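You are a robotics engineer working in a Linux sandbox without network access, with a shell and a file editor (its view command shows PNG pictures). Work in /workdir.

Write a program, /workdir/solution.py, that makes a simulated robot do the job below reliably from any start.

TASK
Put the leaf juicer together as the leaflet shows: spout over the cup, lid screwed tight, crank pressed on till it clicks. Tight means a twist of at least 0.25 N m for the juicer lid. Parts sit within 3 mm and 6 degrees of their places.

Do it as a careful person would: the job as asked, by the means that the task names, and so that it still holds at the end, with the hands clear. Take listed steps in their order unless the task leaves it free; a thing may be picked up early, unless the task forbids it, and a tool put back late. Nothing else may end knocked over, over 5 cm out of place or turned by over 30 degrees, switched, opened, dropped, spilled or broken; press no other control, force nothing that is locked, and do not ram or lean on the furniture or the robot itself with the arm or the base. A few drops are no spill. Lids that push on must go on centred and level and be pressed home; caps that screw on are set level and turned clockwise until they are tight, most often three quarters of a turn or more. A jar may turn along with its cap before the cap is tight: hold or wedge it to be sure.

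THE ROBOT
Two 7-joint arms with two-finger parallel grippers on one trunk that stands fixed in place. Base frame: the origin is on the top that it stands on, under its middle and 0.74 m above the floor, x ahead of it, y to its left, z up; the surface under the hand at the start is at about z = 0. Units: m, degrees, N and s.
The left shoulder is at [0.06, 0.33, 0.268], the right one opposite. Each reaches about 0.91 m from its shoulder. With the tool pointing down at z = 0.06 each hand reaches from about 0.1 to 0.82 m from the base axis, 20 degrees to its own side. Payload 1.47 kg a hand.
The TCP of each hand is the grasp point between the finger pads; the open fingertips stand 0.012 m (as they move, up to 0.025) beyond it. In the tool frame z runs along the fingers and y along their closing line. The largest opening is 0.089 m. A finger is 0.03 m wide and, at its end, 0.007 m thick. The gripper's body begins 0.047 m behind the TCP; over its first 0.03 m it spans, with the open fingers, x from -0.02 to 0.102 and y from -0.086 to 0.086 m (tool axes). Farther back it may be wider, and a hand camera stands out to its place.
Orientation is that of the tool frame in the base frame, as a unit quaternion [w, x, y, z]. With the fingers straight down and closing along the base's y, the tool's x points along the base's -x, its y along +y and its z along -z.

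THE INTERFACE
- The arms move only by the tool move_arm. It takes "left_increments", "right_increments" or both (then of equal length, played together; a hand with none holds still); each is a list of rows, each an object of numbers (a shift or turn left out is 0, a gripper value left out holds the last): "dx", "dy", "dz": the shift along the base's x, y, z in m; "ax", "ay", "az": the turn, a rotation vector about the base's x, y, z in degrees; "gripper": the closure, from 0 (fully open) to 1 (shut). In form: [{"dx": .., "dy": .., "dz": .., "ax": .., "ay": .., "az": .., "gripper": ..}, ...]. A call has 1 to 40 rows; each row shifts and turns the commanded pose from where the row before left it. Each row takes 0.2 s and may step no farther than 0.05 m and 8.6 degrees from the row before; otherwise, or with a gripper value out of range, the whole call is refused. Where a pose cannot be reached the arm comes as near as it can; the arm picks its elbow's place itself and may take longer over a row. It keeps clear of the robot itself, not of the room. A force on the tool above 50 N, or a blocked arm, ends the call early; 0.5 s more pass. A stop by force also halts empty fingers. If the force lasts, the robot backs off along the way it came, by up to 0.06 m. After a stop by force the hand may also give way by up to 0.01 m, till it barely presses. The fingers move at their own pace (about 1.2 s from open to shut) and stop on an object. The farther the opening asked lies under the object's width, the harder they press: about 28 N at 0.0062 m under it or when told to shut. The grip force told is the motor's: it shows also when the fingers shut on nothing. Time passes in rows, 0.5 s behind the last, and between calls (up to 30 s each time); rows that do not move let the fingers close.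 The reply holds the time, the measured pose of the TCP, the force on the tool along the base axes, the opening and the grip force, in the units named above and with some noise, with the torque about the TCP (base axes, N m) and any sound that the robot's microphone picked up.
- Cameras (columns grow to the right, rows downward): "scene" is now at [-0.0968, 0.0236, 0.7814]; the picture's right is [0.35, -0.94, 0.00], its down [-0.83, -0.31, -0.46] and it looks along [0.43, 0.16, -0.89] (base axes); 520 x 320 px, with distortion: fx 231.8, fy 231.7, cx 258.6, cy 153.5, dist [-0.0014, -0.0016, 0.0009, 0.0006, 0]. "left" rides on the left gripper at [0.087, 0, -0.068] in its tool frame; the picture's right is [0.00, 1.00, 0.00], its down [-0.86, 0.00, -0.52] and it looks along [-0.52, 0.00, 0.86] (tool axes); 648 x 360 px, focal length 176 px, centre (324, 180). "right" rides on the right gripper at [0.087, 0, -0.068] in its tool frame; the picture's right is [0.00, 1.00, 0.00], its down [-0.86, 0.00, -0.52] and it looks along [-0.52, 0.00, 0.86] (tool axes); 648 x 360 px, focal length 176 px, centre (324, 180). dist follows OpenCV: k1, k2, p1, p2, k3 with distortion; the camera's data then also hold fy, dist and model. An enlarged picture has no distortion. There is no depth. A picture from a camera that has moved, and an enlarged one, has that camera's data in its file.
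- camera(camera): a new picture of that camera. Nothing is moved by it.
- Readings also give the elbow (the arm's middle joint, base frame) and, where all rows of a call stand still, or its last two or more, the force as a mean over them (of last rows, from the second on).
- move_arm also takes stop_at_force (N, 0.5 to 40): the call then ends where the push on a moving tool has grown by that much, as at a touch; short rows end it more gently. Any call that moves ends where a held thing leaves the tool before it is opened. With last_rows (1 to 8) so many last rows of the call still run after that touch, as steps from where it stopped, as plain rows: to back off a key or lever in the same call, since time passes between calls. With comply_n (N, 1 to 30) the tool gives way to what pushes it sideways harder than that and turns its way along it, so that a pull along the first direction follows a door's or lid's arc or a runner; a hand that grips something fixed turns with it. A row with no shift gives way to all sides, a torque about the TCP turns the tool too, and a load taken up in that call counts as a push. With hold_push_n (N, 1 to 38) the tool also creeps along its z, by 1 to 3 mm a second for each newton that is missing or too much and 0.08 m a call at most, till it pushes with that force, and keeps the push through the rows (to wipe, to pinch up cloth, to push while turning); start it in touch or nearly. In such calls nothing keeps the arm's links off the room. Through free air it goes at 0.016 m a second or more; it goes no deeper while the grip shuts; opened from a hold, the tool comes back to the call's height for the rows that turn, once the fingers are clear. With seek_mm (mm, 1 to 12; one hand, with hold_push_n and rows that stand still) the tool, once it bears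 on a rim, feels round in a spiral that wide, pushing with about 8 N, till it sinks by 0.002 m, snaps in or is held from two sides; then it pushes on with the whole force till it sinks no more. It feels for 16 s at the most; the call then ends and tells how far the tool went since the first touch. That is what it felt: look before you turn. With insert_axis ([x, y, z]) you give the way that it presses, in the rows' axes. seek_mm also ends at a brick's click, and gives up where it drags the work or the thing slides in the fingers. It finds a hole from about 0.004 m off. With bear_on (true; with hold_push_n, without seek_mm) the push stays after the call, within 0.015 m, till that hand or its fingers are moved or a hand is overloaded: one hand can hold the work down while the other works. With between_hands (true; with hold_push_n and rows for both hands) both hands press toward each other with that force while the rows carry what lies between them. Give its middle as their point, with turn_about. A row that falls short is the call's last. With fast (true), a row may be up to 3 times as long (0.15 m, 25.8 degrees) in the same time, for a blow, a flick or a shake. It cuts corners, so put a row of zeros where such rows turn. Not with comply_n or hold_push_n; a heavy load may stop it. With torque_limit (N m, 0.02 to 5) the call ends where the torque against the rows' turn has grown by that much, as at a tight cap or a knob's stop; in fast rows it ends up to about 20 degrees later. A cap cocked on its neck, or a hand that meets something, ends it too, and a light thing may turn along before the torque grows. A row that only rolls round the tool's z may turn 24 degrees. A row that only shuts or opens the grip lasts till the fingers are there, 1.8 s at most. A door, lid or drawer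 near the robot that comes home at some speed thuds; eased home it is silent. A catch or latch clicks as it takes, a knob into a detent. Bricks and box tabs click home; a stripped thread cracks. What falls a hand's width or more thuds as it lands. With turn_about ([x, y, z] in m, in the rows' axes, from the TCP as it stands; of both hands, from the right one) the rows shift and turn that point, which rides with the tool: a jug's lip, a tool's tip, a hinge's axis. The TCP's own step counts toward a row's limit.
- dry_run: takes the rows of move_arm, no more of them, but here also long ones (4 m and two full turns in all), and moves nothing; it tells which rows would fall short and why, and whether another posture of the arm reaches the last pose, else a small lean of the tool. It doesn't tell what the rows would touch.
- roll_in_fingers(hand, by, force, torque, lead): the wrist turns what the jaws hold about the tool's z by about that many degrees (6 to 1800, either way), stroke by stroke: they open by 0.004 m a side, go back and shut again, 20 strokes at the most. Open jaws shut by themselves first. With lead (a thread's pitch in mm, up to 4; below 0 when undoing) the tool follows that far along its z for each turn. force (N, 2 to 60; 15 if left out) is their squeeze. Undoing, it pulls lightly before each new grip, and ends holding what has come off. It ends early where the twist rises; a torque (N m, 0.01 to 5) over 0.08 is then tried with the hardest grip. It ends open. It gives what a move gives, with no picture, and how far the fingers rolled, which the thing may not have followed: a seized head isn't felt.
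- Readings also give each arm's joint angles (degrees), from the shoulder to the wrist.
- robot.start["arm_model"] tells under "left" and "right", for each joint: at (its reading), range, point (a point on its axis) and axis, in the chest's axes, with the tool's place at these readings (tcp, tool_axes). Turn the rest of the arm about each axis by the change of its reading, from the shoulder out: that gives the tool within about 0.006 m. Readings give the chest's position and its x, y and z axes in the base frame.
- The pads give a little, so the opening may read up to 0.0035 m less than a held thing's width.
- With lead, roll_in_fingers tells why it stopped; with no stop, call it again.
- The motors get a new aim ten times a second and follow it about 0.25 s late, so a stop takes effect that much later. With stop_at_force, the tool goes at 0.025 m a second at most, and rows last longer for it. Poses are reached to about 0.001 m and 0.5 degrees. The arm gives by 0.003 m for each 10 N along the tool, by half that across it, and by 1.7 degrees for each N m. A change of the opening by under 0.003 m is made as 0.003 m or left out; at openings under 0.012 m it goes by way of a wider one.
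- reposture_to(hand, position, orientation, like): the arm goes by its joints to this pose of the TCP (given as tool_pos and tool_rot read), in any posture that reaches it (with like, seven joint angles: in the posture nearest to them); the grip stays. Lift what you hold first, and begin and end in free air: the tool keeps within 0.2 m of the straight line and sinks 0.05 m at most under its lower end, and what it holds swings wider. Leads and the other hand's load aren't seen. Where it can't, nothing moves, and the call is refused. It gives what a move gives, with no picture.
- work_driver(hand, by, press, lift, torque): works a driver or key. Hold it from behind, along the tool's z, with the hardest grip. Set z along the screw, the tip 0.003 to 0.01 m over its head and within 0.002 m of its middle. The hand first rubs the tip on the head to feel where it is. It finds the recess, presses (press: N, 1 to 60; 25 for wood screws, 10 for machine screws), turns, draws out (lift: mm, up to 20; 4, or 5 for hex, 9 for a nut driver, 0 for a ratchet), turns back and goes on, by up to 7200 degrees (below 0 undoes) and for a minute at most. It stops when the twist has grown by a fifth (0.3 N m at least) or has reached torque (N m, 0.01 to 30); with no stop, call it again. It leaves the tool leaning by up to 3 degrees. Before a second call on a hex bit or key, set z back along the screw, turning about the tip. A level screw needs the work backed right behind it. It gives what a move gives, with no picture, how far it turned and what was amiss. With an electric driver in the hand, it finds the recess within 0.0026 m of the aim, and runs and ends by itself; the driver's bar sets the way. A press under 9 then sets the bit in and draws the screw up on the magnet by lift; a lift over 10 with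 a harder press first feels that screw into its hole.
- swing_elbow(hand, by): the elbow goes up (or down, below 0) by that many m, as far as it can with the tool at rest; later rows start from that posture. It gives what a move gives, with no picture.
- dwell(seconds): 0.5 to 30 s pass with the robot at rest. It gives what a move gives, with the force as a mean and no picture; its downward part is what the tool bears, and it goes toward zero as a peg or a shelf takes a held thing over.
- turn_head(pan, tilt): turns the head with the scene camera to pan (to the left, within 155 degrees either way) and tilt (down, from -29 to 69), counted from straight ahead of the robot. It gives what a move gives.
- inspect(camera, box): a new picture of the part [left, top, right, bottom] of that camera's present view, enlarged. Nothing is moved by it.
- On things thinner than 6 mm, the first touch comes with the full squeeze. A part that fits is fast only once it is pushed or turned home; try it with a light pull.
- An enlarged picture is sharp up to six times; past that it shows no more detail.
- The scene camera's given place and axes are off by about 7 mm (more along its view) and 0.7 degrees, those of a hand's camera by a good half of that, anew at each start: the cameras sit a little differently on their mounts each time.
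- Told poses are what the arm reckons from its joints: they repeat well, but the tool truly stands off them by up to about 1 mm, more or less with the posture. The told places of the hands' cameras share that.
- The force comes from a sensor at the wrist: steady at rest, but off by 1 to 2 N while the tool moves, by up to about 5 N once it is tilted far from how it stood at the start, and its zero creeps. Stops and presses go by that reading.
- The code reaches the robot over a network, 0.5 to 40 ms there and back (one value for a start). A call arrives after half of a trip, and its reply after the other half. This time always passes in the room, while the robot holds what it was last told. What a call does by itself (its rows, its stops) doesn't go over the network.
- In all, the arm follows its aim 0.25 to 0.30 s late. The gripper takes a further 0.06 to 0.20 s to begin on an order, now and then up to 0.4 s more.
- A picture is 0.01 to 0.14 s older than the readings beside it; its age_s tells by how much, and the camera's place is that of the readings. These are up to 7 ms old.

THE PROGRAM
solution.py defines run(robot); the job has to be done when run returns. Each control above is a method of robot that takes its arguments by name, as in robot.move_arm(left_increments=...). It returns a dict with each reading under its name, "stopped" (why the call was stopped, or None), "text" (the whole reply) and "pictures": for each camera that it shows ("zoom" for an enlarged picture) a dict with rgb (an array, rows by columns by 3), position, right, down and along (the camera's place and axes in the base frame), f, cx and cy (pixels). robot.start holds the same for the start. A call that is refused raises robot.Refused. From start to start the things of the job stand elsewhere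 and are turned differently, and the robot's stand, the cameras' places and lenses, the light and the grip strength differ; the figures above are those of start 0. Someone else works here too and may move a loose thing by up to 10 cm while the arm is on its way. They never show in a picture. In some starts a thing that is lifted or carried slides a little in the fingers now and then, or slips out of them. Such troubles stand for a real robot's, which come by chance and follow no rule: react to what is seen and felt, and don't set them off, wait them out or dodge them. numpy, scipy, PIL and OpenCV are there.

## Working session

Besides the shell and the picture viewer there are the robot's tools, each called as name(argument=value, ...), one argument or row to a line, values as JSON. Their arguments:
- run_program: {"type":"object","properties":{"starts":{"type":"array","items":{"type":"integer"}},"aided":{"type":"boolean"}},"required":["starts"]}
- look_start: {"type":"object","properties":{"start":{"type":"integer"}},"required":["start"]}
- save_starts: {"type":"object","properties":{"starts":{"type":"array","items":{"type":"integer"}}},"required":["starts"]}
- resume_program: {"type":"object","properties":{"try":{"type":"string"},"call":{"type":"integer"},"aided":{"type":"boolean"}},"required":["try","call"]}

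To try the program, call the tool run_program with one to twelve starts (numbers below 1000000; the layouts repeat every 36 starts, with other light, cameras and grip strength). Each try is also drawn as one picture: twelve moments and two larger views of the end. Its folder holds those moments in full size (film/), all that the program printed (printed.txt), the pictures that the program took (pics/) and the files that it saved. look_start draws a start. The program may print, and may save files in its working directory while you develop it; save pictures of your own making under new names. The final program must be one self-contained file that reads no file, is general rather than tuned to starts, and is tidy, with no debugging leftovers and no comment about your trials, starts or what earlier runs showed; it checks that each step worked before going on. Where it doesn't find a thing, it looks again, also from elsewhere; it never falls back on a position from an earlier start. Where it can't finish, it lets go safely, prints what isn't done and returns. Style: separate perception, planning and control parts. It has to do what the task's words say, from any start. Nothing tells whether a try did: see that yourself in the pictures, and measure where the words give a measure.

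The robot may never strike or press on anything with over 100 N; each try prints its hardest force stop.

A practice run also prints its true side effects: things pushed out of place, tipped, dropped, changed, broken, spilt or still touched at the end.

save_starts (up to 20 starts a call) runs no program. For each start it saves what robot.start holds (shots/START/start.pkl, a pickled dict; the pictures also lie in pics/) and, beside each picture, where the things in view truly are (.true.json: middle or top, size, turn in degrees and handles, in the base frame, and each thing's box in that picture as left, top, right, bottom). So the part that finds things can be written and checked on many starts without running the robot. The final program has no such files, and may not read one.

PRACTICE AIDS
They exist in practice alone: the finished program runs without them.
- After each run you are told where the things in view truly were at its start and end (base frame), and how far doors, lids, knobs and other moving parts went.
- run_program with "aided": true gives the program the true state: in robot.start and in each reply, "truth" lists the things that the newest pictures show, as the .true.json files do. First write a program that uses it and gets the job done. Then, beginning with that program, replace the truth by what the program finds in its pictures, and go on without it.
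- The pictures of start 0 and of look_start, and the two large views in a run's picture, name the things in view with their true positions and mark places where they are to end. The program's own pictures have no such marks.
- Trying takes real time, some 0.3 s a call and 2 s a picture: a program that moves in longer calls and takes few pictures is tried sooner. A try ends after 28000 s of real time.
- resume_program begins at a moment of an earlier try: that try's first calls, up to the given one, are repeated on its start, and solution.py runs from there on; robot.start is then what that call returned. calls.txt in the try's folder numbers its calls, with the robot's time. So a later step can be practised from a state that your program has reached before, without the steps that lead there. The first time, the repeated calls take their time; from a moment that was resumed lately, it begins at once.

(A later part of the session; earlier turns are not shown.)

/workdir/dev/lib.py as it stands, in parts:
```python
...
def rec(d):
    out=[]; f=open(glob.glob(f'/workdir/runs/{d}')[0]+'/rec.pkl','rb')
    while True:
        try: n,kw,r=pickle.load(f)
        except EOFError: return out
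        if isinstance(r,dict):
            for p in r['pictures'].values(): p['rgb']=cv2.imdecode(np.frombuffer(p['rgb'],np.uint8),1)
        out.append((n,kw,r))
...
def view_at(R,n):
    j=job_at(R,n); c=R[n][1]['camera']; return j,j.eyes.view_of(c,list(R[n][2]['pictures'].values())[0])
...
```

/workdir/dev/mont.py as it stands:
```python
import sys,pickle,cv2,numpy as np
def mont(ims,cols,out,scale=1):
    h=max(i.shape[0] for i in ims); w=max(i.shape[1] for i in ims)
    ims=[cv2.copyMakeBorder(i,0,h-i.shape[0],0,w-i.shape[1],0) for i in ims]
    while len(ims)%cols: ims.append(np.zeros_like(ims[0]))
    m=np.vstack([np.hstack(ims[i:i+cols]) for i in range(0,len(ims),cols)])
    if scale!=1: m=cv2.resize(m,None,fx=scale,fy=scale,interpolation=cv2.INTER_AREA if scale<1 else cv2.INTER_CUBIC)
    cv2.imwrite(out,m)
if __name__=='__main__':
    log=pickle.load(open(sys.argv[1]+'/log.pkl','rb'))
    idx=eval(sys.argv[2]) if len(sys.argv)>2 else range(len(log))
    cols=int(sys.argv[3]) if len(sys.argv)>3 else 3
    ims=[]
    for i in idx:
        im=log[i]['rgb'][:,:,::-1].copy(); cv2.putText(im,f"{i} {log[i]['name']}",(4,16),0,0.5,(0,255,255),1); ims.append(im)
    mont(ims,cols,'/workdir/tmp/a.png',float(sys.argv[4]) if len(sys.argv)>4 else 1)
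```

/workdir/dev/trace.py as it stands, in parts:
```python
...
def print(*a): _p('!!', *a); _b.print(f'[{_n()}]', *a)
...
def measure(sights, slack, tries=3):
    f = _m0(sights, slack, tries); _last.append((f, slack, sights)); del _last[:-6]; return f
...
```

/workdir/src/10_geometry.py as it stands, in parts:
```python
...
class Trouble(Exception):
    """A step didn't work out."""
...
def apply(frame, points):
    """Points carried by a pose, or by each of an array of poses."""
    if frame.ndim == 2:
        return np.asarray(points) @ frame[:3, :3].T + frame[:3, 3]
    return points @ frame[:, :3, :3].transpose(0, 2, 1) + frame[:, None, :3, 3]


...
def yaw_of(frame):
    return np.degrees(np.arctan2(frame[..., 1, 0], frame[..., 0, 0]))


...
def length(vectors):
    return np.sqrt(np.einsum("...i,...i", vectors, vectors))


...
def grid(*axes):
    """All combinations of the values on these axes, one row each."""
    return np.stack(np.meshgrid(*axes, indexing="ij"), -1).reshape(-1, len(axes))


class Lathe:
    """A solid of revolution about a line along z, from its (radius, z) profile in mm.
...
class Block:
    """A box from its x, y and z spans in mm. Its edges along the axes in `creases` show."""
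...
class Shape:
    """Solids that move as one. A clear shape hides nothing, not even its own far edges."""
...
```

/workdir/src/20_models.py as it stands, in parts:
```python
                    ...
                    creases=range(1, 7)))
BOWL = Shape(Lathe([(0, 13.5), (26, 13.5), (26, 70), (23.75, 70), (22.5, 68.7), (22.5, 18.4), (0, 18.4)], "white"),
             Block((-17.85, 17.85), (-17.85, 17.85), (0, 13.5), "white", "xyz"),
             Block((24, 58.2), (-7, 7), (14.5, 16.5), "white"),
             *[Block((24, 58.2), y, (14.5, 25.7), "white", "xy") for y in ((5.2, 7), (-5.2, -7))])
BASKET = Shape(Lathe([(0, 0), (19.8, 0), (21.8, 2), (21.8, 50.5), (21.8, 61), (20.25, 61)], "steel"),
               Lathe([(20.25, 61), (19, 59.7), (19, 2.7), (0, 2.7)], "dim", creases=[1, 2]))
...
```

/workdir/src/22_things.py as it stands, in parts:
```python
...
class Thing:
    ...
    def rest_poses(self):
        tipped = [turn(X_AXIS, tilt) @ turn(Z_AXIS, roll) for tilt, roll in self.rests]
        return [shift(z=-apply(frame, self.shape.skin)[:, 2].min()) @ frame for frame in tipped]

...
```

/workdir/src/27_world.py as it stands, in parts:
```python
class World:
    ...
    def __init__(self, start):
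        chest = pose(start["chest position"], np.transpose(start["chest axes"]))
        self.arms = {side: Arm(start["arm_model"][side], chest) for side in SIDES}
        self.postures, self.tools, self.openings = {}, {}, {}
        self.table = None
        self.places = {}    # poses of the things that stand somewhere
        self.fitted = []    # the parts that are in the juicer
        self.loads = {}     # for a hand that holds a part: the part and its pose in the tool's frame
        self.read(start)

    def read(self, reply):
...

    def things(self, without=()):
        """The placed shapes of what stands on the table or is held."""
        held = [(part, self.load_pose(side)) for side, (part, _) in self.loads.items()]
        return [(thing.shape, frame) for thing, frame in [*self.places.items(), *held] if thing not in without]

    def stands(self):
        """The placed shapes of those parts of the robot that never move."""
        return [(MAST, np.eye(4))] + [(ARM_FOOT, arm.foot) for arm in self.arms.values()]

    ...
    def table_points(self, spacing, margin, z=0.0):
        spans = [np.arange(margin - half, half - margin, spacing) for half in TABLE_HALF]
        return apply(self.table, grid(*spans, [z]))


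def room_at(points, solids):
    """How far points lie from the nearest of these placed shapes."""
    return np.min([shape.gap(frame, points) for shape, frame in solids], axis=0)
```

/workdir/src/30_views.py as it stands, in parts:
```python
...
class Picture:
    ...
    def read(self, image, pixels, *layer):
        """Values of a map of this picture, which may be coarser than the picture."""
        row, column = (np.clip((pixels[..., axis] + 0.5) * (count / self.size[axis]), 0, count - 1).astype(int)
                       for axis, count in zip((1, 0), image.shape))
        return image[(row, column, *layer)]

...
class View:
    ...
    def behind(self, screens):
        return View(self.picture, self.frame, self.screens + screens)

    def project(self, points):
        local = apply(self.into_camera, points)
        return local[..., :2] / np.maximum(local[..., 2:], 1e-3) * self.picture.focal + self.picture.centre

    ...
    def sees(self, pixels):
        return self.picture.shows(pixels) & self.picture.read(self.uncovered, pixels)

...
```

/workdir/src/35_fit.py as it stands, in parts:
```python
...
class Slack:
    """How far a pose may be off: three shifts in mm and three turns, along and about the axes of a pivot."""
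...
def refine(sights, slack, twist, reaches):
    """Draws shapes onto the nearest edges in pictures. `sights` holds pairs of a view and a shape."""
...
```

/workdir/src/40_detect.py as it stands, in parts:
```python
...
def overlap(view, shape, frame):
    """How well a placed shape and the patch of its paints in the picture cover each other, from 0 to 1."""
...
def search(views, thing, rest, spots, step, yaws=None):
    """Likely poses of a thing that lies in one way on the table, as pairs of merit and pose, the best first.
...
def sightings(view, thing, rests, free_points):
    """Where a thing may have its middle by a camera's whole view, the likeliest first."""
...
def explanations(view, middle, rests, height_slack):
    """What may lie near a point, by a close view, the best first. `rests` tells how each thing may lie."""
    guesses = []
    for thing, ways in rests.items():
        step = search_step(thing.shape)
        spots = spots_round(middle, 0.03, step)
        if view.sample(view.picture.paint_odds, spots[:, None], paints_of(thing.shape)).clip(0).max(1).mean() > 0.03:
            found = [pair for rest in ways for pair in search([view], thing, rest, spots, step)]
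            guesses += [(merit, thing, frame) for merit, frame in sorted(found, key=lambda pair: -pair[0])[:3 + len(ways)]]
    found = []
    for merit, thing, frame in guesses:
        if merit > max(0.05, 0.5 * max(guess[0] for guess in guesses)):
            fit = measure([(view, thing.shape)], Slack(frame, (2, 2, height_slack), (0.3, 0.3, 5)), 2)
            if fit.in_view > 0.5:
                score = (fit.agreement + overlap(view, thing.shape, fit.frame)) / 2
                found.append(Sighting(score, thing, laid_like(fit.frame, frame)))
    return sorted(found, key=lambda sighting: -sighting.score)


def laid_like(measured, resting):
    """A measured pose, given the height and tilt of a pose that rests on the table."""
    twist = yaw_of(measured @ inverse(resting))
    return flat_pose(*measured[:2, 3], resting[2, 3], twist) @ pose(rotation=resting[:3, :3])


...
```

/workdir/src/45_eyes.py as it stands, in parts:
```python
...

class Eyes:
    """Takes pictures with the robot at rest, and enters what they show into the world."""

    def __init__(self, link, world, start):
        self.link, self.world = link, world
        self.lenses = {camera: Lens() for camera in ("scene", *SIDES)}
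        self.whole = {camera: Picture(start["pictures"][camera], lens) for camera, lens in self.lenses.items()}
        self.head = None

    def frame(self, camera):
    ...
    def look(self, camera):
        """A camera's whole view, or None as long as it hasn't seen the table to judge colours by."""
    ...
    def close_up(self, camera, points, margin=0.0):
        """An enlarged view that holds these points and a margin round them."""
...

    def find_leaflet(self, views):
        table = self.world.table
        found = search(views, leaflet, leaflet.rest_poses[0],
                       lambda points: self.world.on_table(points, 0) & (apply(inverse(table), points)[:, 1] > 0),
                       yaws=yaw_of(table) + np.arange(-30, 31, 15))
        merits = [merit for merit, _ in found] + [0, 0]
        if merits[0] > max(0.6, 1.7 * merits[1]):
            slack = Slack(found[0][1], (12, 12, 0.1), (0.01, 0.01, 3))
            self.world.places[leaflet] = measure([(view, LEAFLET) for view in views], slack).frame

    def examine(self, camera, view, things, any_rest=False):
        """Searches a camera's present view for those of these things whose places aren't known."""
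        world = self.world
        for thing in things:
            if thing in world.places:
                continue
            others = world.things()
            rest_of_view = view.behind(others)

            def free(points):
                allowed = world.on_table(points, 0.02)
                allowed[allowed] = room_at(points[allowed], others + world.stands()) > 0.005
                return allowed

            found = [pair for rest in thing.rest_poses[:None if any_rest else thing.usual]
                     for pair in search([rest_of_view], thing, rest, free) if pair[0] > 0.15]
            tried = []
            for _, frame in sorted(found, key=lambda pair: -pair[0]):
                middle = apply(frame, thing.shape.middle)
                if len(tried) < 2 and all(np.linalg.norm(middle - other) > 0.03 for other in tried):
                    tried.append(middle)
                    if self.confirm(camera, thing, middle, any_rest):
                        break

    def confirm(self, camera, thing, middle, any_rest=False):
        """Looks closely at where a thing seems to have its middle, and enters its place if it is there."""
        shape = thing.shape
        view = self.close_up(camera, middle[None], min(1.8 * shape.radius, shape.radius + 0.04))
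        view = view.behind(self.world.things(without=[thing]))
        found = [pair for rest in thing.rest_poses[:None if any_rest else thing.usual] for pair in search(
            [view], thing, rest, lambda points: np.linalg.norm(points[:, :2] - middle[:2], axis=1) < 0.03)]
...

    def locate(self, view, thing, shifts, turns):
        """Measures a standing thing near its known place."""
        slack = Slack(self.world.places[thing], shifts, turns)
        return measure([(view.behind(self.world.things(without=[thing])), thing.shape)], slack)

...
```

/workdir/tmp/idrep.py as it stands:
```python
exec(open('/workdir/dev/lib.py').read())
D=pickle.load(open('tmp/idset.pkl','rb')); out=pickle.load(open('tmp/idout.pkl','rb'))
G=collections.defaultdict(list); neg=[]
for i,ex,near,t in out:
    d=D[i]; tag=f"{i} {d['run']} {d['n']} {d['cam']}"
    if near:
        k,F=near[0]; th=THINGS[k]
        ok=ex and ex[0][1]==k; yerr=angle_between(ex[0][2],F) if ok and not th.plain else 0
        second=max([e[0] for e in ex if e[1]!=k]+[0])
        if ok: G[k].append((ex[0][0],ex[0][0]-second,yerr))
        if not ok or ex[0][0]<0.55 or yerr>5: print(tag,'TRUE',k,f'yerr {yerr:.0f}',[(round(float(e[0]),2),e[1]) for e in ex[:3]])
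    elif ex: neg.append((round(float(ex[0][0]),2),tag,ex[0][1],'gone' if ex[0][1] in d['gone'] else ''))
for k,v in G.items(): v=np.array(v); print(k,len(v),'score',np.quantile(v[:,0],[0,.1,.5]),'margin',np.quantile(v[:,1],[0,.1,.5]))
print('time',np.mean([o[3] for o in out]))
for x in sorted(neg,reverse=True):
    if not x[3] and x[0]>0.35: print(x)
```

```bash
cd /workdir; dev/t 020_start9 130 215 170; echo; dev/t 020_start19 160 210 170
```

```text
[132]   locate bowl agr 0.65 v1.0 d [0.1 0.3 1.5] [-0.1 -0.2  1. ] [ 453.2 -205.6    1.5] yaw 32 tilt 0.2
[138]   load bowl agr 0.61 v1.0 d [-0.1 -0.1 -1.9] [0.1 0.3 1.3] [ 453.4 -205.8  162. ] yaw 31 tilt 0.5
[139]   go right 1 [ 21. -46.   0. 154.   0.  72. 141.] off 1
[141]   load bowl agr 0.60 v1.0 d [-0.  0. -0.] [ 0.   0.1 -0.3] [ 293.6 -238.   162.3] yaw -46 tilt 0.2
[145]   load bowl agr 0.65 v1.0 d [ 0.1  0.  -0. ] [-0.   0.1  1.9] [ 292.9 -238.6   94.9] yaw -47 tilt 0.3
[145]   locate base agr 0.81 v0.3 d [ 0.3 -0.1 -0. ] [ 0.  -0.   0.1] [ 293.2 -238.4   -0. ] yaw -45 tilt 0.0
[148]   load bowl agr 0.69 v1.0 d [ 0. -0. -0.] [-0.  -0.   2.5] [ 292.6 -238.    95.6] yaw -47 tilt 0.2
[148]   locate base agr 0.83 v0.3 d [0.  0.1 0. ] [-0.  -0.1  0.1] [ 293.3 -238.3    0. ] yaw -45 tilt 0.1
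[151]   load bowl agr 0.66 v1.0 d [-0. -0.  0.] [-0.  -0.  -0.1] [ 293.4 -239.1   94.4] yaw -44 tilt 0.4
[151]   locate base agr 0.87 v0.3 d [-0.1 -0.2 -0. ] [-0.  -0.1 -0.5] [ 293.1 -238.5   -0. ] yaw -45 tilt 0.1
[153]   touched 17.4 above target [ 292.9 -238.1   91.4] yaw -45 tilt 0.2
[157]   load bowl agr 0.67 v1.0 d [-0.1 -0.   0. ] [-0.   0.4  1.5] [ 292.8 -238.5   95. ] yaw -46 tilt 0.6
[157]   locate base agr 0.85 v0.3 d [ 0.3  0.1 -0. ] [-0.  -0.  -0.2] [ 293.4 -238.4   -0. ] yaw -45 tilt 0.1
[159]   touched 17.3 above target [ 293.2 -238.1   91.3] yaw -45 tilt 0.2
[160]    reply move_arm {'hold_push_n': 8, 'seek_mm': 3} ["right joints allow a turn about the tool's z of: [90.0, -360.0]", 'the right tool went since the first touch: [
[161]   touched 17.5 above target [ 295.9 -239.5   91.5] yaw -46 tilt 0.4
[165]   load bowl agr 0.67 v1.0 d [-0.1 -0.  -0.4] [-0.1  0.8  0.1] [ 293.6 -239.    95.1] yaw -45 tilt 0.8
[165]   locate base agr 0.90 v0.3 d [-0.3 -0.  -0.1] [-0.  -0.1  0.2] [ 293.1 -238.4   -0.1] yaw -45 tilt 0.1
[167]   touched 17.6 above target [ 292.4 -238.3   91.6] yaw -45 tilt 0.3
[168]    reply move_arm {'hold_push_n': 8, 'seek_mm': 3} ["right joints allow a turn about the tool's z of: [90.0, -360.0]", 'the right tool went since the first touch: [
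[169]   touched 17.5 above target [ 290.8 -235.9   91.5] yaw -45 tilt 0.4
[170] !! Trouble: the bowl doesn't go onto the base.
[172]   go right 1 [ 17. -11.   0. 128.   0.  63.  62.] off 0
[174]   load bowl agr 0.64 v1.0 d [-0.2  0.  -0. ] [0.  0.4 0.2] [ 454.6 -206.9  162.6] yaw 24 tilt 2.1
[176]   touched 4.9 above target [ 452.9 -205.7    1.9] yaw 31 tilt 0.2
[178] plan bowl left pitch 0 seat cost 1.0 (0.0 0.0) 0.1s
[180]   go right 1 [-10.  -7.   0. 103.   0.  84.  65.] off 1
[181]   go left 1 [54. 43.  0. 55.  0. 82. -5.] off 1
[184] confirm left bowl True [ 452.6 -206.5    0. ] yaw 165 tilt 0.0 (0.89 0.55 v1.0) (0.85 0.41 v1.0) (0.76 0.38 v1.0)
[184] plan bowl left pitch 0 seat cost 0.5 (0.0 0.0) 0.1s
[186]   go left 1 [ 54.  43.   0.  54.   0.  82. -52.] off 3
[189] confirm left bowl True [ 451.6 -206.7    0. ] yaw 165 tilt 0.0 (0.88 0.69 v1.0) (0.78 0.51 v1.0) (0.78 0.44 v1.0)
[189] plan bowl left pitch 0 seat cost 0.4 (0.0 0.0) 0.1s
[191]   go left 1 [ 54.  43.   0.  55.   0.  82. -51.] off 3
[197]   locate bowl agr 0.83 v1.0 d [-0.   0.1  0.6] [-0.2  0.   0.2] [ 451.6 -206.6    0.6] yaw 165 tilt 0.2
[203]   load bowl agr 0.80 v1.0 d [-0.3  0.1 -0.9] [0.  0.3 0.1] [ 452.1 -206.4  161.9] yaw 165 tilt 0.3
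[204]   go left 1 [ 68.  29.   0.  77.   0.  74. 113.] off 1
[206]   locate base agr 0.85 v0.8 d [-0.1  1.  -0.4] [ 0.1 -0.   0.1] [ 293.  -237.4   -0.4] yaw -45 tilt 0.1
[207]   load bowl agr 0.78 v1.0 d [ 0.1 -0.  -0. ] [0.1 0.  0.2] [ 294.  -237.8  161.4] yaw -46 tilt 0.6
[211]   load bowl agr 0.83 v1.0 d [-0.  0.  0.] [-0.1  0.1 -0. ] [ 292.2 -237.8   94.7] yaw -45 tilt 0.0
[211]   locate base agr 0.93 v0.3 d [-0.5 -0.6 -0.1] [ 0.1 -0.   0.1] [ 292.5 -238.    -0.1] yaw -45 tilt 0.1
[213]   touched 4.9 above target [ 293.2 -238.3   78.9] yaw -45 tilt 0.0

[161]   go right 1 [ 86.   1.   0. 115.   0.  64. 145.] off 22
[167]   locate bowl agr 0.67 v1.0 d [-0.7  0.9  0.1] [-0.6 -0.5  0.2] [ 89.  146.6   0.1] yaw -149 tilt 0.7
[173]   load bowl agr 0.70 v0.9 d [-1.1 -0.2 -0. ] [-0.   0.8  2. ] [ 87.7 146.6 161.1] yaw -151 tilt 0.8
[174]   go right 1 [ 67. -28.   0. 143.   0.  65.  67.] off 2
[176]   locate base agr 0.74 v0.8 d [ 2.5  0.6 -0.2] [-0.1 -0.1 -0.1] [190.3 -25.   -0.2] yaw -90 tilt 0.2
[177]   load bowl agr 0.69 v0.9 d [ 0.  0. -0.] [-0.1 -0.   1. ] [187.1 -25.6 161.2] yaw -93 tilt 0.8
[181]   load bowl agr 0.72 v0.9 d [ 0.3  0.  -0.2] [ 0.   0.3 -0.3] [191.6 -26.   94.3] yaw -90 tilt 0.5
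[181]   locate base agr 0.74 v0.3 d [-0.8 -0.2 -0.1] [-0.  -0.1  0. ] [189.6 -25.1  -0.1] yaw -90 tilt 0.1
[184]   load bowl agr 0.72 v0.9 d [-0.  0. -0.] [ 0.  -0.   2.6] [188.9 -24.9  95.1] yaw -92 tilt 0.3
[184]   locate base agr 0.71 v0.3 d [-0.3  0.5 -0.1] [ 0.  -0.1  0.1] [189.2 -24.6  -0.1] yaw -90 tilt 0.1
[187]   load bowl agr 0.71 v0.9 d [ 0. -0.  0.] [ 0.1  0.  -0.4] [188.9 -24.1  94.4] yaw -90 tilt 0.2
[187]   locate base agr 0.68 v0.4 d [-0.  -0.1 -0.2] [ 0.  -0.1 -0. ] [189.2 -24.7  -0.2] yaw -90 tilt 0.1
[189]   touched 16.3 above target [189.3 -24.6  90.3] yaw -90 tilt 0.1
[193]   load bowl agr 0.70 v0.9 d [ 0.1  0.  -0. ] [-0.1  0.   0.6] [190.1 -25.   95.3] yaw -90 tilt 0.2
[193]   locate base agr 0.68 v0.3 d [-0.1 -0.2 -0.2] [ 0.  -0.1 -0.1] [189.1 -25.   -0.2] yaw -90 tilt 0.1
[195]   touched 17.0 above target [188.6 -24.1  91. ] yaw -90 tilt 0.3
[196]    reply move_arm {'hold_push_n': 8, 'seek_mm': 3} ["right joints allow a turn about the tool's z of: [160.0, -280.0]", 'the right tool went since the first touch: 
[197]   touched 16.0 above target [187.6 -27.3  89.9] yaw -90 tilt 0.4
[201]   load bowl agr 0.72 v0.9 d [-0.3 -0.  -0.6] [-0.1  0.7 -0.7] [189.6 -25.5  95.7] yaw -89 tilt 0.9
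[201]   locate base agr 0.72 v0.4 d [ 0.1  0.1 -0.2] [-0.  -0.1  0.1] [189.2 -24.8  -0.2] yaw -90 tilt 0.1
[203]   touched 16.7 above target [190.2 -23.8  90.7] yaw -90 tilt 0.5
[204]    reply move_arm {'hold_push_n': 8, 'seek_mm': 3} ["right joints allow a turn about the tool's z of: [160.0, -280.0]", 'the right tool went since the first touch: 
[205]   touched 16.2 above target [190.3 -21.8  90.2] yaw -91 tilt 0.4
[206] !! Trouble: the bowl doesn't go onto the base.
[208]   go right 1 [ 86.   1.   0. 115.   0.  64. 145.] off 7
[210]   load bowl agr 0.68 v0.9 d [-0.4 -0.   0.1] [-0.1  0.3 -0.7] [ 90.7 145.  162. ] yaw -153 tilt 2.4
```

```bash
cd /workdir; python3 tmp/idrep.py | head -50
```

```text
26 019_start1 39 right TRUE cup yerr 0 []
37 019_start3 37 right TRUE lid yerr 0 []
54 019_start4 33 scene TRUE bowl yerr 38 [(0.78, 'bowl'), (0.75, 'bowl'), (0.73, 'bowl')]
161 019_start8 34 scene TRUE bowl yerr 31 [(0.83, 'bowl'), (0.72, 'bowl'), (0.71, 'bowl')]
190 020_start10 39 left TRUE bowl yerr 21 [(0.75, 'bowl'), (0.71, 'bowl'), (0.71, 'bowl')]
239 020_start12 98 left TRUE bowl yerr 18 [(0.8, 'bowl'), (0.72, 'bowl'), (0.68, 'bowl')]
240 020_start12 103 left TRUE bowl yerr 13 [(0.81, 'bowl'), (0.78, 'bowl'), (0.73, 'bowl')]
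241 020_start12 104 left TRUE bowl yerr 71 [(0.76, 'bowl'), (0.76, 'bowl'), (0.75, 'bowl')]
248 020_start12 244 left TRUE bowl yerr 21 [(0.77, 'bowl'), (0.7, 'bowl'), (0.67, 'bowl')]
249 020_start12 249 left TRUE bowl yerr 22 [(0.82, 'bowl'), (0.8, 'bowl'), (0.74, 'bowl')]
353 020_start17 33 scene TRUE bowl yerr 29 [(0.76, 'bowl'), (0.67, 'bowl'), (0.66, 'bowl')]
362 020_start17 121 right TRUE lid yerr 17 [(0.82, 'lid'), (0.8, 'lid'), (0.78, 'lid')]
375 020_start18 35 left TRUE auger yerr 0 []
383 020_start18 125 left TRUE bowl yerr 24 [(0.72, 'bowl'), (0.69, 'bowl'), (0.67, 'bowl')]
431 020_start20 116 left TRUE bowl yerr 13 [(0.74, 'bowl'), (0.68, 'bowl'), (0.67, 'bowl')]
lid 35 score [0.65 0.76 0.83] margin [0.65 0.76 0.83]
sieve 44 score [0.59 0.75 0.79] margin [0.59 0.75 0.79]
seal ring 34 score [0.65 0.86 0.9 ] margin [0.65 0.86 0.9 ]
auger 43 score [0.7  0.72 0.8 ] margin [0.7  0.72 0.8 ]
bowl 59 score [0.65 0.73 0.8 ] margin [0.09 0.2  0.3 ]
cup 39 score [0.62 0.68 0.72] margin [0.11 0.65 0.72]
basket 31 score [0.63 0.73 0.81] margin [0.63 0.73 0.81]
crank 41 score [0.59 0.64 0.7 ] margin [0.59 0.64 0.7 ]
time 0.3827884863563216
(0.86, '191 020_start10 44 left', 'basket', '')
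(0.84, '266 020_start13 42 left', 'basket', '')
(0.84, '142 019_start7 167 left', 'basket', '')
(0.81, '143 019_start7 172 left', 'basket', '')
(0.8, '217 020_start11 98 right', 'sieve', '')
(0.79, '274 020_start13 233 left', 'basket', '')
(0.79, '196 020_start10 185 left', 'basket', '')
(0.78, '301 020_start14 355 left', 'crank', '')
(0.78, '273 020_start13 198 right', 'bowl', '')
(0.75, '446 020_start9 124 right', 'bowl', '')
(0.75, '403 020_start19 43 left', 'sieve', '')
(0.75, '218 020_start11 104 right', 'sieve', '')
(0.74, '272 020_start13 192 left', 'bowl', '')
(0.72, '302 020_start14 361 right', 'crank', '')
(0.69, '405 020_start19 95 right', 'sieve', '')
(0.66, '238 020_start12 85 right', 'bowl', '')
(0.63, '117 019_start6 401 left', 'crank', '')
(0.61, '146 019_start7 210 right', 'crank', '')
(0.52, '24 019_start1 37 left', 'crank', '')
(0.51, '168 019_start8 70 right', 'basket', '')
(0.5, '114 019_start6 369 left', 'crank', '')
(0.46, '95 019_start6 36 scene', 'crank', '')
(0.46, '180 019_start8 160 left', 'bowl', '')
(0.46, '111 019_start6 333 left', 'crank', '')
(0.46, '108 019_start6 322 left', 'crank', '')
(0.45, '167 019_start8 69 right', 'bowl', '')
```

```bash
cd /workdir; cat > tmp/slips.py <<'E'
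exec(open('/workdir/dev/lib.py').read())
import re
for d in sorted(glob.glob('runs/*/trace.txt')):
    t=open(d).read(); ms=re.findall(r'\[(\d+)\] !! Trouble: the (.*) slipped',t)
    if not ms: continue
    R=rec(d.split('/')[1])
    for n,p in ms:
        n=int(n); c,k,r=R[n]; side=k.get('hand') or [s for s in SIDES if s+'_increments' in k][0] if c!='inspect' else k['camera']
        prev=next(R[i][2] for i in range(n-1,-1,-1) if isinstance(R[i][2],dict) and 'left_tool_pos' in R[i][2])
        print(d.split('/')[1],n,p,c,side,np.array(prev[side+'_tool_pos']),'->',np.array(r.get(side+'_tool_pos',0)),'dt %.1f'%(r.get('clock',0)-prev['clock']),r['stopped'],[l for l in r['text'].split('\n') if 'heard' in l or 'sound' in l])
E
python3 tmp/slips.py 2>&1 | cut -c1-330
```

```text
018_start27 229 seal ring reposture_to right [ 0.2  -0.08  0.26] -> [ 0.23 -0.13  0.25] dt 1.7 stopped (right hand): the held thing left the tool; the commanded pose is now the measured one ['heard: thud']
018_start27 295 auger move_arm left [ 0.36 -0.19  0.1 ] -> [ 0.36 -0.19  0.19] dt 1.8 stopped in row 7 (left hand): the held thing left the tool; the commanded pose is now the measured one []
018_start27 405 crank move_arm right [ 0.35 -0.55  0.03] -> [ 0.35 -0.55  0.17] dt 2.2 stopped in row 9 (right hand): the held thing left the tool; the commanded pose is now the measured one ['heard: thud']
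018_start27 432 crank reposture_to right [ 0.32 -0.64  0.21] -> [ 0.35 -0.6   0.21] dt 1.5 stopped (right hand): the held thing left the tool; the commanded pose is now the measured one ['heard: thud']
018_start27 526 crank reposture_to left [0.22 0.02 0.2 ] -> [ 0.22 -0.06  0.31] dt 2.4 stopped (left hand): the held thing left the tool; the commanded pose is now the measured one ['heard: thud']
018_start7 55 cup move_arm right [ 0.33 -0.47  0.05] -> [ 0.33 -0.47  0.19] dt 2.1 stopped in row 9 (right hand): the held thing left the tool; the commanded pose is now the measured one []
019_start0 137 bowl move_arm right [0.23 0.17 0.07] -> [0.23 0.17 0.23] dt 2.8 stopped in row 9 (right hand): the held thing left the tool; the commanded pose is now the measured one ['heard: thud']
019_start3 238 auger move_arm right [0.23 0.19 0.1 ] -> [0.23 0.19 0.19] dt 1.8 stopped in row 7 (right hand): the held thing left the tool; the commanded pose is now the measured one []
019_start4 96 sieve move_arm right [ 0.43 -0.54  0.04] -> [ 0.43 -0.54  0.17] dt 2.1 stopped in row 9 (right hand): the held thing left the tool; the commanded pose is now the measured one []
019_start4 120 sieve move_arm right [ 0.44 -0.54  0.04] -> [ 0.44 -0.54  0.19] dt 2.4 stopped in row 9 (right hand): the held thing left the tool; the commanded pose is now the measured one ['heard: thud']
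019_start7 360 crank move_arm right [ 0.56 -0.43  0.03] -> [ 0.56 -0.43  0.19] dt 2.3 stopped in row 10 (right hand): the held thing left the tool; the commanded pose is now the measured one []
019_start8 59 cup reposture_to right [ 0.27 -0.12  0.2 ] -> [0.31 0.16 0.23] dt 1.9 stopped (right hand): the held thing left the tool; the commanded pose is now the measured one ['heard: thud']
020_start15 167 basket reposture_to right [-0.08 -0.08  0.21] -> [-0.07 -0.14  0.33] dt 1.4 stopped (right hand): the held thing left the tool; the commanded pose is now the measured one ['heard: thud']
020_start15 384 crank move_arm right [0.19 0.17 0.03] -> [0.19 0.17 0.15] dt 2.1 stopped in row 8 (right hand): the held thing left the tool; the commanded pose is now the measured one []
```

```bash
cd /workdir; cat solution.py | tail -40; cat runs/021_start16/printed.txt | cut -c1-260 | tail -30
```

```text
import numpy as np
def show(tag,r):
    print(tag, r['right_joint angles'], r['right_tool_pos'], r['right_opening'], r['right_moment'], r['right_ft_force'], [l for l in r['text'].split('\n') if not l.startswith(('left_','right_','chest','head'))])
def run(robot):
    show('start',robot.start)
    q0=robot.start['right_joint angles'][6]
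    r=robot.move_arm(right_increments=[{'az':20}]*2); show('back',r)
    for k in range(14):
        q=r['right_joint angles'][6]
        r=robot.roll_in_fingers(hand='right',by=80,force=25,torque=0.4,lead=4); show('roll',r)
        if 'torque asked' in r['text']: break
        d=r['right_joint angles'][6]-(q0-40)
        r=robot.move_arm(right_increments=[{'gripper':0.2}]+[{'az':d/5}]*5); show('back',r)
start [77.3, 31.9, 1.1, 82.1, -0.7, 66.2, 78.8] [0.1872, 0.2758, 0.1735] 0.0723 [-0.02, 0.03, 0.01] [0.2, 0.1, 0.7] ['clock: 441.4', "right joints allow a turn about the tool's z of: [90.0, -50.0]"]
back [72.0, 32.3, 8.3, 82.2, -5.1, 66.1, 41.0] [0.1878, 0.2756, 0.1708] 0.0723 [0.04, 0.08, 0.01] [0.6, -0.2, 0.3] ['clock: 442.4', "right joints allow a turn about the tool's z of: [130.0, -10.0]"]
roll [78.6, 32.0, -0.6, 82.6, 0.3, 65.7, 118.1] [0.1875, 0.2749, 0.1697] 0.0744 [-0.02, 0.0, 0.0] [0.0, 0.1, 0.5] ['clock: 450.0', 'fingers rolled: 80.0', 'strokes: 2']
back [68.3, 32.3, 13.3, 83.1, -8.2, 65.4, 43.9] [0.187, 0.2754, 0.1697] 0.0712 [0.03, 0.06, 0.0] [0.3, -0.3, 0.6] ['clock: 451.9', "right joints allow a turn about the tool's z of: [130.0, -10.0]"]
roll [78.1, 31.9, 0.3, 82.8, -0.6, 65.4, 119.3] [0.1873, 0.2753, 0.1688] 0.0739 [-0.04, 0.05, 0.0] [0.3, 0.3, 0.0] ['clock: 459.6', 'fingers rolled: 80.0', 'strokes: 2']
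back [67.2, 32.3, 14.5, 83.4, -8.7, 65.0, 43.2] [0.1876, 0.2753, 0.1691] 0.0712 [-0.01, 0.0, -0.01] [-0.1, 0.1, 0.3] ['clock: 461.3', "right joints allow a turn about the tool's z of: [140.0, -10.0]"]
roll [77.0, 31.6, 1.4, 83.6, -0.8, 64.5, 118.9] [0.1876, 0.275, 0.1681] 0.0739 [0.0, 0.01, 0.0] [0.0, -0.1, 0.5] ['clock: 469.2', 'fingers rolled: 80.0', 'strokes: 2']
back [66.4, 32.6, 15.4, 83.3, -8.9, 65.2, 43.6] [0.1873, 0.2749, 0.1677] 0.0712 [0.0, 0.02, 0.0] [0.1, -0.1, 0.1] ['clock: 471.1', "right joints allow a turn about the tool's z of: [140.0, -10.0]"]
roll [76.2, 31.9, 2.3, 83.3, -1.0, 64.7, 118.7] [0.1882, 0.2754, 0.1669] 0.0744 [0.0, 0.08, 0.0] [0.5, 0.0, 0.1] ['clock: 478.4', 'fingers rolled: 80.0', 'strokes: 2']
back [66.0, 33.0, 16.2, 82.7, -9.6, 65.8, 43.8] [0.1874, 0.2751, 0.1675] 0.0712 [-0.05, 0.03, 0.0] [0.1, 0.3, 0.1] ['clock: 480.1', "right joints allow a turn about the tool's z of: [140.0, -10.0]"]
roll [75.9, 31.9, 2.9, 83.3, -1.5, 64.8, 119.3] [0.1876, 0.2752, 0.1664] 0.0739 [0.04, 0.01, 0.0] [0.0, -0.3, 0.2] ['clock: 487.7', 'fingers rolled: 80.0', 'strokes: 2']
back [65.6, 32.9, 16.8, 83.1, -10.3, 65.5, 43.6] [0.188, 0.275, 0.167] 0.0712 [0.04, 0.05, -0.01] [0.3, -0.3, 0.1] ['clock: 489.5', "right joints allow a turn about the tool's z of: [130.0, -10.0]"]
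roll [75.4, 32.2, 3.5, 82.8, -2.1, 65.3, 119.0] [0.1879, 0.275, 0.1661] 0.0739 [0.04, 0.02, -0.01] [0.1, -0.3, 0.4] ['clock: 496.8', 'fingers rolled: 80.0', 'strokes: 2']
back [65.2, 32.9, 17.4, 83.4, -10.8, 65.1, 43.7] [0.1872, 0.2752, 0.1659] 0.0712 [-0.04, 0.0, 0.0] [0.0, 0.2, -0.1] ['clock: 498.5', "right joints allow a turn about the tool's z of: [140.0, -10.0]"]
roll [75.3, 31.9, 3.9, 83.8, -2.8, 64.2, 119.5] [0.1874, 0.2749, 0.1646] 0.0744 [0.02, 0.04, 0.0] [0.2, -0.2, 0.0] ['clock: 505.8', 'fingers rolled: 80.0', 'strokes: 2']
back [64.5, 32.8, 18.0, 83.8, -10.8, 64.8, 43.3] [0.1879, 0.2746, 0.1651] 0.0712 [0.0, 0.03, -0.01] [0.1, -0.1, 0.3] ['clock: 507.6', "right joints allow a turn about the tool's z of: [140.0, 0.0]"]
roll [74.5, 31.7, 4.7, 84.1, -2.6, 64.0, 118.3] [0.1878, 0.2745, 0.1646] 0.0739 [0.0, 0.12, 0.0] [0.8, 0.0, 0.1] ['clock: 514.9', 'fingers rolled: 80.0', 'strokes: 2']
back [64.2, 33.1, 18.4, 83.5, -10.8, 65.0, 43.7] [0.1878, 0.2745, 0.1641] 0.0707 [0.06, 0.0, 0.0] [0.0, -0.5, -0.1] ['clock: 516.6', "right joints allow a turn about the tool's z of: [140.0, -10.0]"]
roll [74.2, 32.2, 4.9, 83.3, -2.6, 64.6, 118.9] [0.188, 0.2752, 0.1638] 0.0739 [-0.04, 0.03, 0.0] [0.2, 0.2, 0.5] ['clock: 524.0', 'fingers rolled: 80.0', 'strokes: 2']
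back [64.0, 33.5, 18.7, 83.2, -11.3, 65.3, 43.6] [0.1887, 0.2751, 0.1632] 0.0712 [0.0, 0.09, -0.01] [0.6, 0.0, 0.1] ['clock: 525.8', "right joints allow a turn about the tool's z of: [130.0, 0.0]"]
roll [65.8, 33.3, 16.4, 82.8, -9.9, 65.6, 56.2] [0.1877, 0.2753, 0.164] 0.0744 [0.04, -0.06, 0.0] [-0.4, -0.4, 0.1] ['clock: 538.5', 'fingers rolled: 10.0', 'strokes: 2', 'stopped: the twist at the wrist rose to the torque asked for']
```

```bash
cd /workdir; cat > tmp/spout.py <<'E'
exec(open('/workdir/dev/lib.py').read())
import re
SP=Shape(*BOWL.solids[2:]); BODY=Shape(*BOWL.solids[:2])
for d in sorted(glob.glob('runs/0[12][089]*/trace.txt')):
    t=open(d).read(); ms=re.findall(r'\[(\d+)\]   locate bowl (.*)',t)
    ms=[(int(n),s) for n,s in ms if abs(float(re.search(r'\[[^\]]* (\S+) *\] yaw',s).group(1)))<10]
    if not ms: continue
    R=rec(d.split('/')[1])
    for n,s in ms:
        j,v=view_at(R,n)
        if j.eyes.lenses[R[n][1]['camera']].table_tint is None: continue
        f=j.eyes.locate(v,bowl,(2,2,0.7),(0.3,0.3,2))
        vv=v.behind(j.world.things(without=[bowl])+[(BODY,f.frame)])
        g=refine([(vv,SP)],Slack(f.frame,(0.5,0.5,0.5),(0.2,0.2,1)),np.zeros(6),(2,1.5))
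        print(d.split('/')[1],n,'%.2f spout %.2f view %.2f overlap %.2f'%(f.agreement,g.agreement,g.in_view,overlap(v.behind(j.world.things(without=[bowl])),BOWL,f.frame)),'BAD' if "doesn't go onto the base" in t[t.index(f'[{n}]   locate bowl'):][:2600] else '')
E
python3 tmp/spout.py
```

```text
Traceback (most recent call last):
  File "/workdir/tmp/spout.py", line 10, in <module>
    j,v=view_at(R,n)
        ~~~~~~~^^^^^
  File "<string>", line 62, in view_at
  File "<string>", line 55, in job_at
KeyError: 'state'
```

```bash
cd /workdir; sed -i 's/        j,v=view_at(R,n)/        if "state" not in R[n][2]: continue\n        j,v=view_at(R,n)/' tmp/spout.py; python3 tmp/spout.py
```

```text
019_start0 133 0.76 spout 0.87 view 0.86 overlap 0.66 
019_start3 125 0.77 spout 0.93 view 0.87 overlap 0.82 
019_start6 119 0.83 spout 0.91 view 0.88 overlap 0.59 
019_start7 125 0.83 spout 0.75 view 0.93 overlap 0.75 
020_start10 125 0.80 spout 0.92 view 0.85 overlap 0.70 
020_start10 153 0.81 spout 0.97 view 0.93 overlap 0.69 
020_start11 149 0.82 spout 0.92 view 0.94 overlap 0.60 
020_start13 185 0.09 spout 0.03 view 0.89 overlap 0.00 
020_start13 206 0.79 spout 0.95 view 0.88 overlap 0.68 
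020_start14 151 0.80 spout 0.93 view 0.86 overlap 0.84 
020_start15 121 0.83 spout 0.98 view 0.86 overlap 0.77 
020_start16 151 0.84 spout 0.46 view 0.33 overlap 0.73 
020_start16 179 0.85 spout 0.99 view 0.87 overlap 0.64 
020_start17 130 0.87 spout 0.95 view 0.94 overlap 0.64 
020_start18 133 0.64 spout 0.39 view 0.93 overlap 0.63 
020_start18 199 0.62 spout 0.29 view 0.94 overlap 0.86 BAD
020_start18 252 0.80 spout 0.96 view 0.88 overlap 0.64 
020_start9 132 0.65 spout 0.09 view 0.91 overlap 0.47 BAD
020_start9 197 0.83 spout 0.95 view 0.88 overlap 0.72 
```

```bash
cd /workdir; python3 - <<'E'
import re
def sub(f,a,b,n=1):
    s=open(f).read(); assert s.count(a)>=1,(f,a); open(f,'w').write(s.replace(a,b) if n==0 else s.replace(a,b,n))
sub('src/20_models.py','''BOWL = Shape(Lathe([(0, 13.5), (26, 13.5), (26, 70), (23.75, 70), (22.5, 68.7), (22.5, 18.4), (0, 18.4)], "white"),
             Block((-17.85, 17.85), (-17.85, 17.85), (0, 13.5), "white", "xyz"),
             Block((24, 58.2), (-7, 7), (14.5, 16.5), "white"),
             *[Block((24, 58.2), y, (14.5, 25.7), "white", "xy") for y in ((5.2, 7), (-5.2, -7))])
''','''BOWL_BODY = Shape(Lathe([(0, 13.5), (26, 13.5), (26, 70), (23.75, 70), (22.5, 68.7), (22.5, 18.4), (0, 18.4)], "white"),
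                  Block((-17.85, 17.85), (-17.85, 17.85), (0, 13.5), "white", "xyz"))
SPOUT = Shape(Block((24, 58.2), (-7, 7), (14.5, 16.5), "white"),
              *[Block((24, 58.2), y, (14.5, 25.7), "white", "xy") for y in ((5.2, 7), (-5.2, -7))])
BOWL = Shape(*BOWL_BODY.solids, *SPOUT.solids)
''')
sub('src/27_world.py','''        self.loads = {}     # for a hand that holds a part: the part and its pose in the tool's frame
''','''        self.loads = {}     # for a hand that holds a part: the part and its pose in the tool's frame
        self.ways = {thing: thing.rest_poses[:thing.usual] for thing in (base, *PARTS)}   # how each may lie now
''')
sub('src/27_world.py','''    def things(self, without=()):''','''    def middle(self, thing):
        return apply(self.places[thing], thing.shape.middle)

    def loose_parts(self):
        held = [part for part, _ in self.loads.values()]
        return [part for part in SEARCH_ORDER if part not in self.fitted + held]

    def lose(self, part):
        """Notes that a part may now lie anywhere and any way up."""
        self.places.pop(part, None)
        self.ways[part] = part.rest_poses

    def things(self, without=()):''')
sub('src/40_detect.py','''                score = (fit.agreement + overlap(view, thing.shape, fit.frame)) / 2
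''','''                score = (fit.agreement + overlap(view, thing.shape, fit.frame)) / 2
                if thing is bowl:
                    spout = spout_fit(view, fit.frame)
                    score -= 0.2 * spout.in_view * max(0, 0.7 - spout.agreement)
''')
sub('src/40_detect.py','''def laid_like(measured, resting):
    """A measured pose, given the height and tilt of a pose that rests on the table."""
''','''def spout_fit(view, frame):
    """Whether the spout, which alone tells how the bowl is turned, shows where it should."""
    return refine([(view.behind([(BOWL_BODY, frame)]), SPOUT)], Slack(frame, (0.5, 0.5, 0.5), (0.2, 0.2, 1)),
                  np.zeros(6), (2, 1.5))


def laid_like(measured, resting):
    """A measured pose, given the height and tilt of a pose that rests on the table."""
''')
s=open('src/45_eyes.py').read()
i=s.index('    def find_leaflet'); k=s.index('    def locate(self')
s=s[:i]+'''    def find_leaflet(self, views):
        table = self.world.table
        spots = apply(table, grid(np.arange(-0.7, 0.7, 0.025), np.arange(0, 0.43, 0.025), [0]))
        found = search(views, leaflet, leaflet.rest_poses[0], spots, 0.025, yaw_of(table) + np.arange(-30, 31, 15))
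        merits = [merit for merit, _ in found] + [0, 0]
        if merits[0] > max(0.6, 1.7 * merits[1]):
            slack = Slack(found[0][1], (12, 12, 0.1), (0.01, 0.01, 3))
            self.world.places[leaflet] = measure([(view, LEAFLET) for view in views], slack).frame

    def examine(self, camera, view):
        """Searches a camera's present view for the things whose places aren't known."""
        world, tried = self.world, []
        for thing in (base, *world.loose_parts()):
            if thing in world.places:
                continue
            points = world.table_points(0.01, 0.02, 0.01)
            points = points[room_at(points, world.things() + world.stands()) > 0.005]
            for middle in sightings(view.behind(world.things()), thing, world.ways[thing], points)[:3]:
                if thing not in world.places and all(length(middle - other) > 0.025 for other in tried):
                    tried.append(middle)
                    self.identify(camera, middle, thing)

    def identify(self, camera, middle, sought):
        """Looks closely at where a thing seems to have its middle, and enters what truly lies there."""
        world = self.world
        rivals = [base] if sought is base else world.loose_parts()
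        view = self.close_up(camera, middle[None], sought.shape.radius + 0.035)
        found = explanations(view.behind(world.things()), middle, {thing: world.ways[thing] for thing in rivals},
                             7 if camera == "scene" else 0.7)
        if found and found[0].score > (CERTAIN if found[0].thing in world.places else LIKELY):
            world.places[found[0].thing] = found[0].frame

    def recheck(self, side, part):
        """Makes sure from above of where a part and its neighbours lie, and seeks those that have moved."""
        world, view = self.world, self.look(side)
        if view is None:
            raise Trouble(f"the {side} camera doesn't see the table")
        middle = world.middle(part)
        del world.places[part]
        for other in world.loose_parts():
            if other in world.places and length(world.middle(other) - middle) < 0.25:
                frame, rest_of_view = world.places[other], view.behind(world.things(without=[other]))
                if rest_of_view.sees(view.project(apply(frame, other.shape.skin))).mean() > 0.7:
                    fit = measure([(rest_of_view, other.shape)], Slack(frame, (6, 6, 0.5), (0.1, 0.1, 3)))
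                    world.places[other] = laid_like(fit.frame, frame)
                    if overlap(rest_of_view, other.shape, fit.frame) < 0.25:
                        world.lose(other)
        self.identify(side, middle, part)
        if part not in world.places:
            world.lose(part)
        self.examine(side, view)

'''+s[k:]
s=s[:s.index('\n\ndef laid_like')].rstrip('\n')+'\n'
s=s.replace('''class Eyes:
''','''LIKELY = 0.56     # the least score of a sighting that is believed
CERTAIN = 0.66    # and of one that overrules an earlier sighting elsewhere


class Eyes:
''')
open('src/45_eyes.py','w').write(s)
E
git -C /workdir status 2>/dev/null | head -1; diff <(sed -n '/^def search/,/^def /p' backup/src_v2/40_detect.py) /dev/null | head -50
```

```text
1,40d0
< def search(views, thing, rest, allowed, yaws=None):
<     """Likely poses of a thing that lies in one way on the table, as pairs of merit and pose, the best first.
< 
<     `allowed` tells for points whether the thing's middle may be there.
<     """
<     shape, middle = thing.shape, apply(rest, thing.shape.middle)
<     step = shape.radius / 6
<     if yaws is None:
<         yaws = [0] if thing.plain and abs(rest[2, 2]) > 0.99 else range(0, 360, 20)
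< 
<     def frames(guesses):
<         x, y, yaw = np.transpose(guesses)
<         if len(yaws) == 1:
<             yaw = np.degrees(np.arctan2(views[0].eye[1] - y, views[0].eye[0] - x))
<         return flat_pose(x, y, 0, yaw) @ pose(-middle * (1, 1, 0)) @ rest
< 
<     def merits(guesses, fineness=None):
<         size = np.median([view.pixel_size(np.r_[guesses[0, :2], middle[2]]) for view in views])
<         return sum(likeness(view, shape, frames(guesses), fineness and min(8, round(0.5 * fineness / size)))
<                    for view in views)
< 
<     spots = grid(*[np.arange(-1.1, 1.1, step)] * 2, middle[2:])
<     spots = spots[allowed(spots)]
<     if shape.radius < 0.15:
<         blobs = sum(view.paint_blob(main_paint(shape), spots, 0.6 * shape.radius) for view in views)
<         centres = np.reshape(peaks(spots, blobs, 1.2 * shape.radius, 5, 0.02), (-1, 3))
<         spots = spots[(np.linalg.norm(spots[:, None] - centres, axis=2) < 0.7 * shape.radius).any(1)]
<     if not len(spots):
<         return []
<     guesses = np.c_[np.repeat(spots[:, :2], len(yaws), 0), np.tile(yaws, len(spots))]
<     guesses = guesses[np.argsort(-merits(guesses))[:400]]
<     nudges = grid(*[np.linspace(-0.7, 0.7, 5) * step] * 2, np.linspace(-12, 12, 5) if len(yaws) > 1 else [0])
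<     found = []
<     for guess in peaks(guesses, merits(guesses, step), shape.radius / 2, 3, 0.05):
<         near = merits(guess + nudges, step / 3)
<         found.append((near.max(), frames(guess + nudges[[near.argmax()]])[0]))
<     return sorted(found, key=lambda pair: -pair[0])
< 
< 
< def table_tint(view, points):
```

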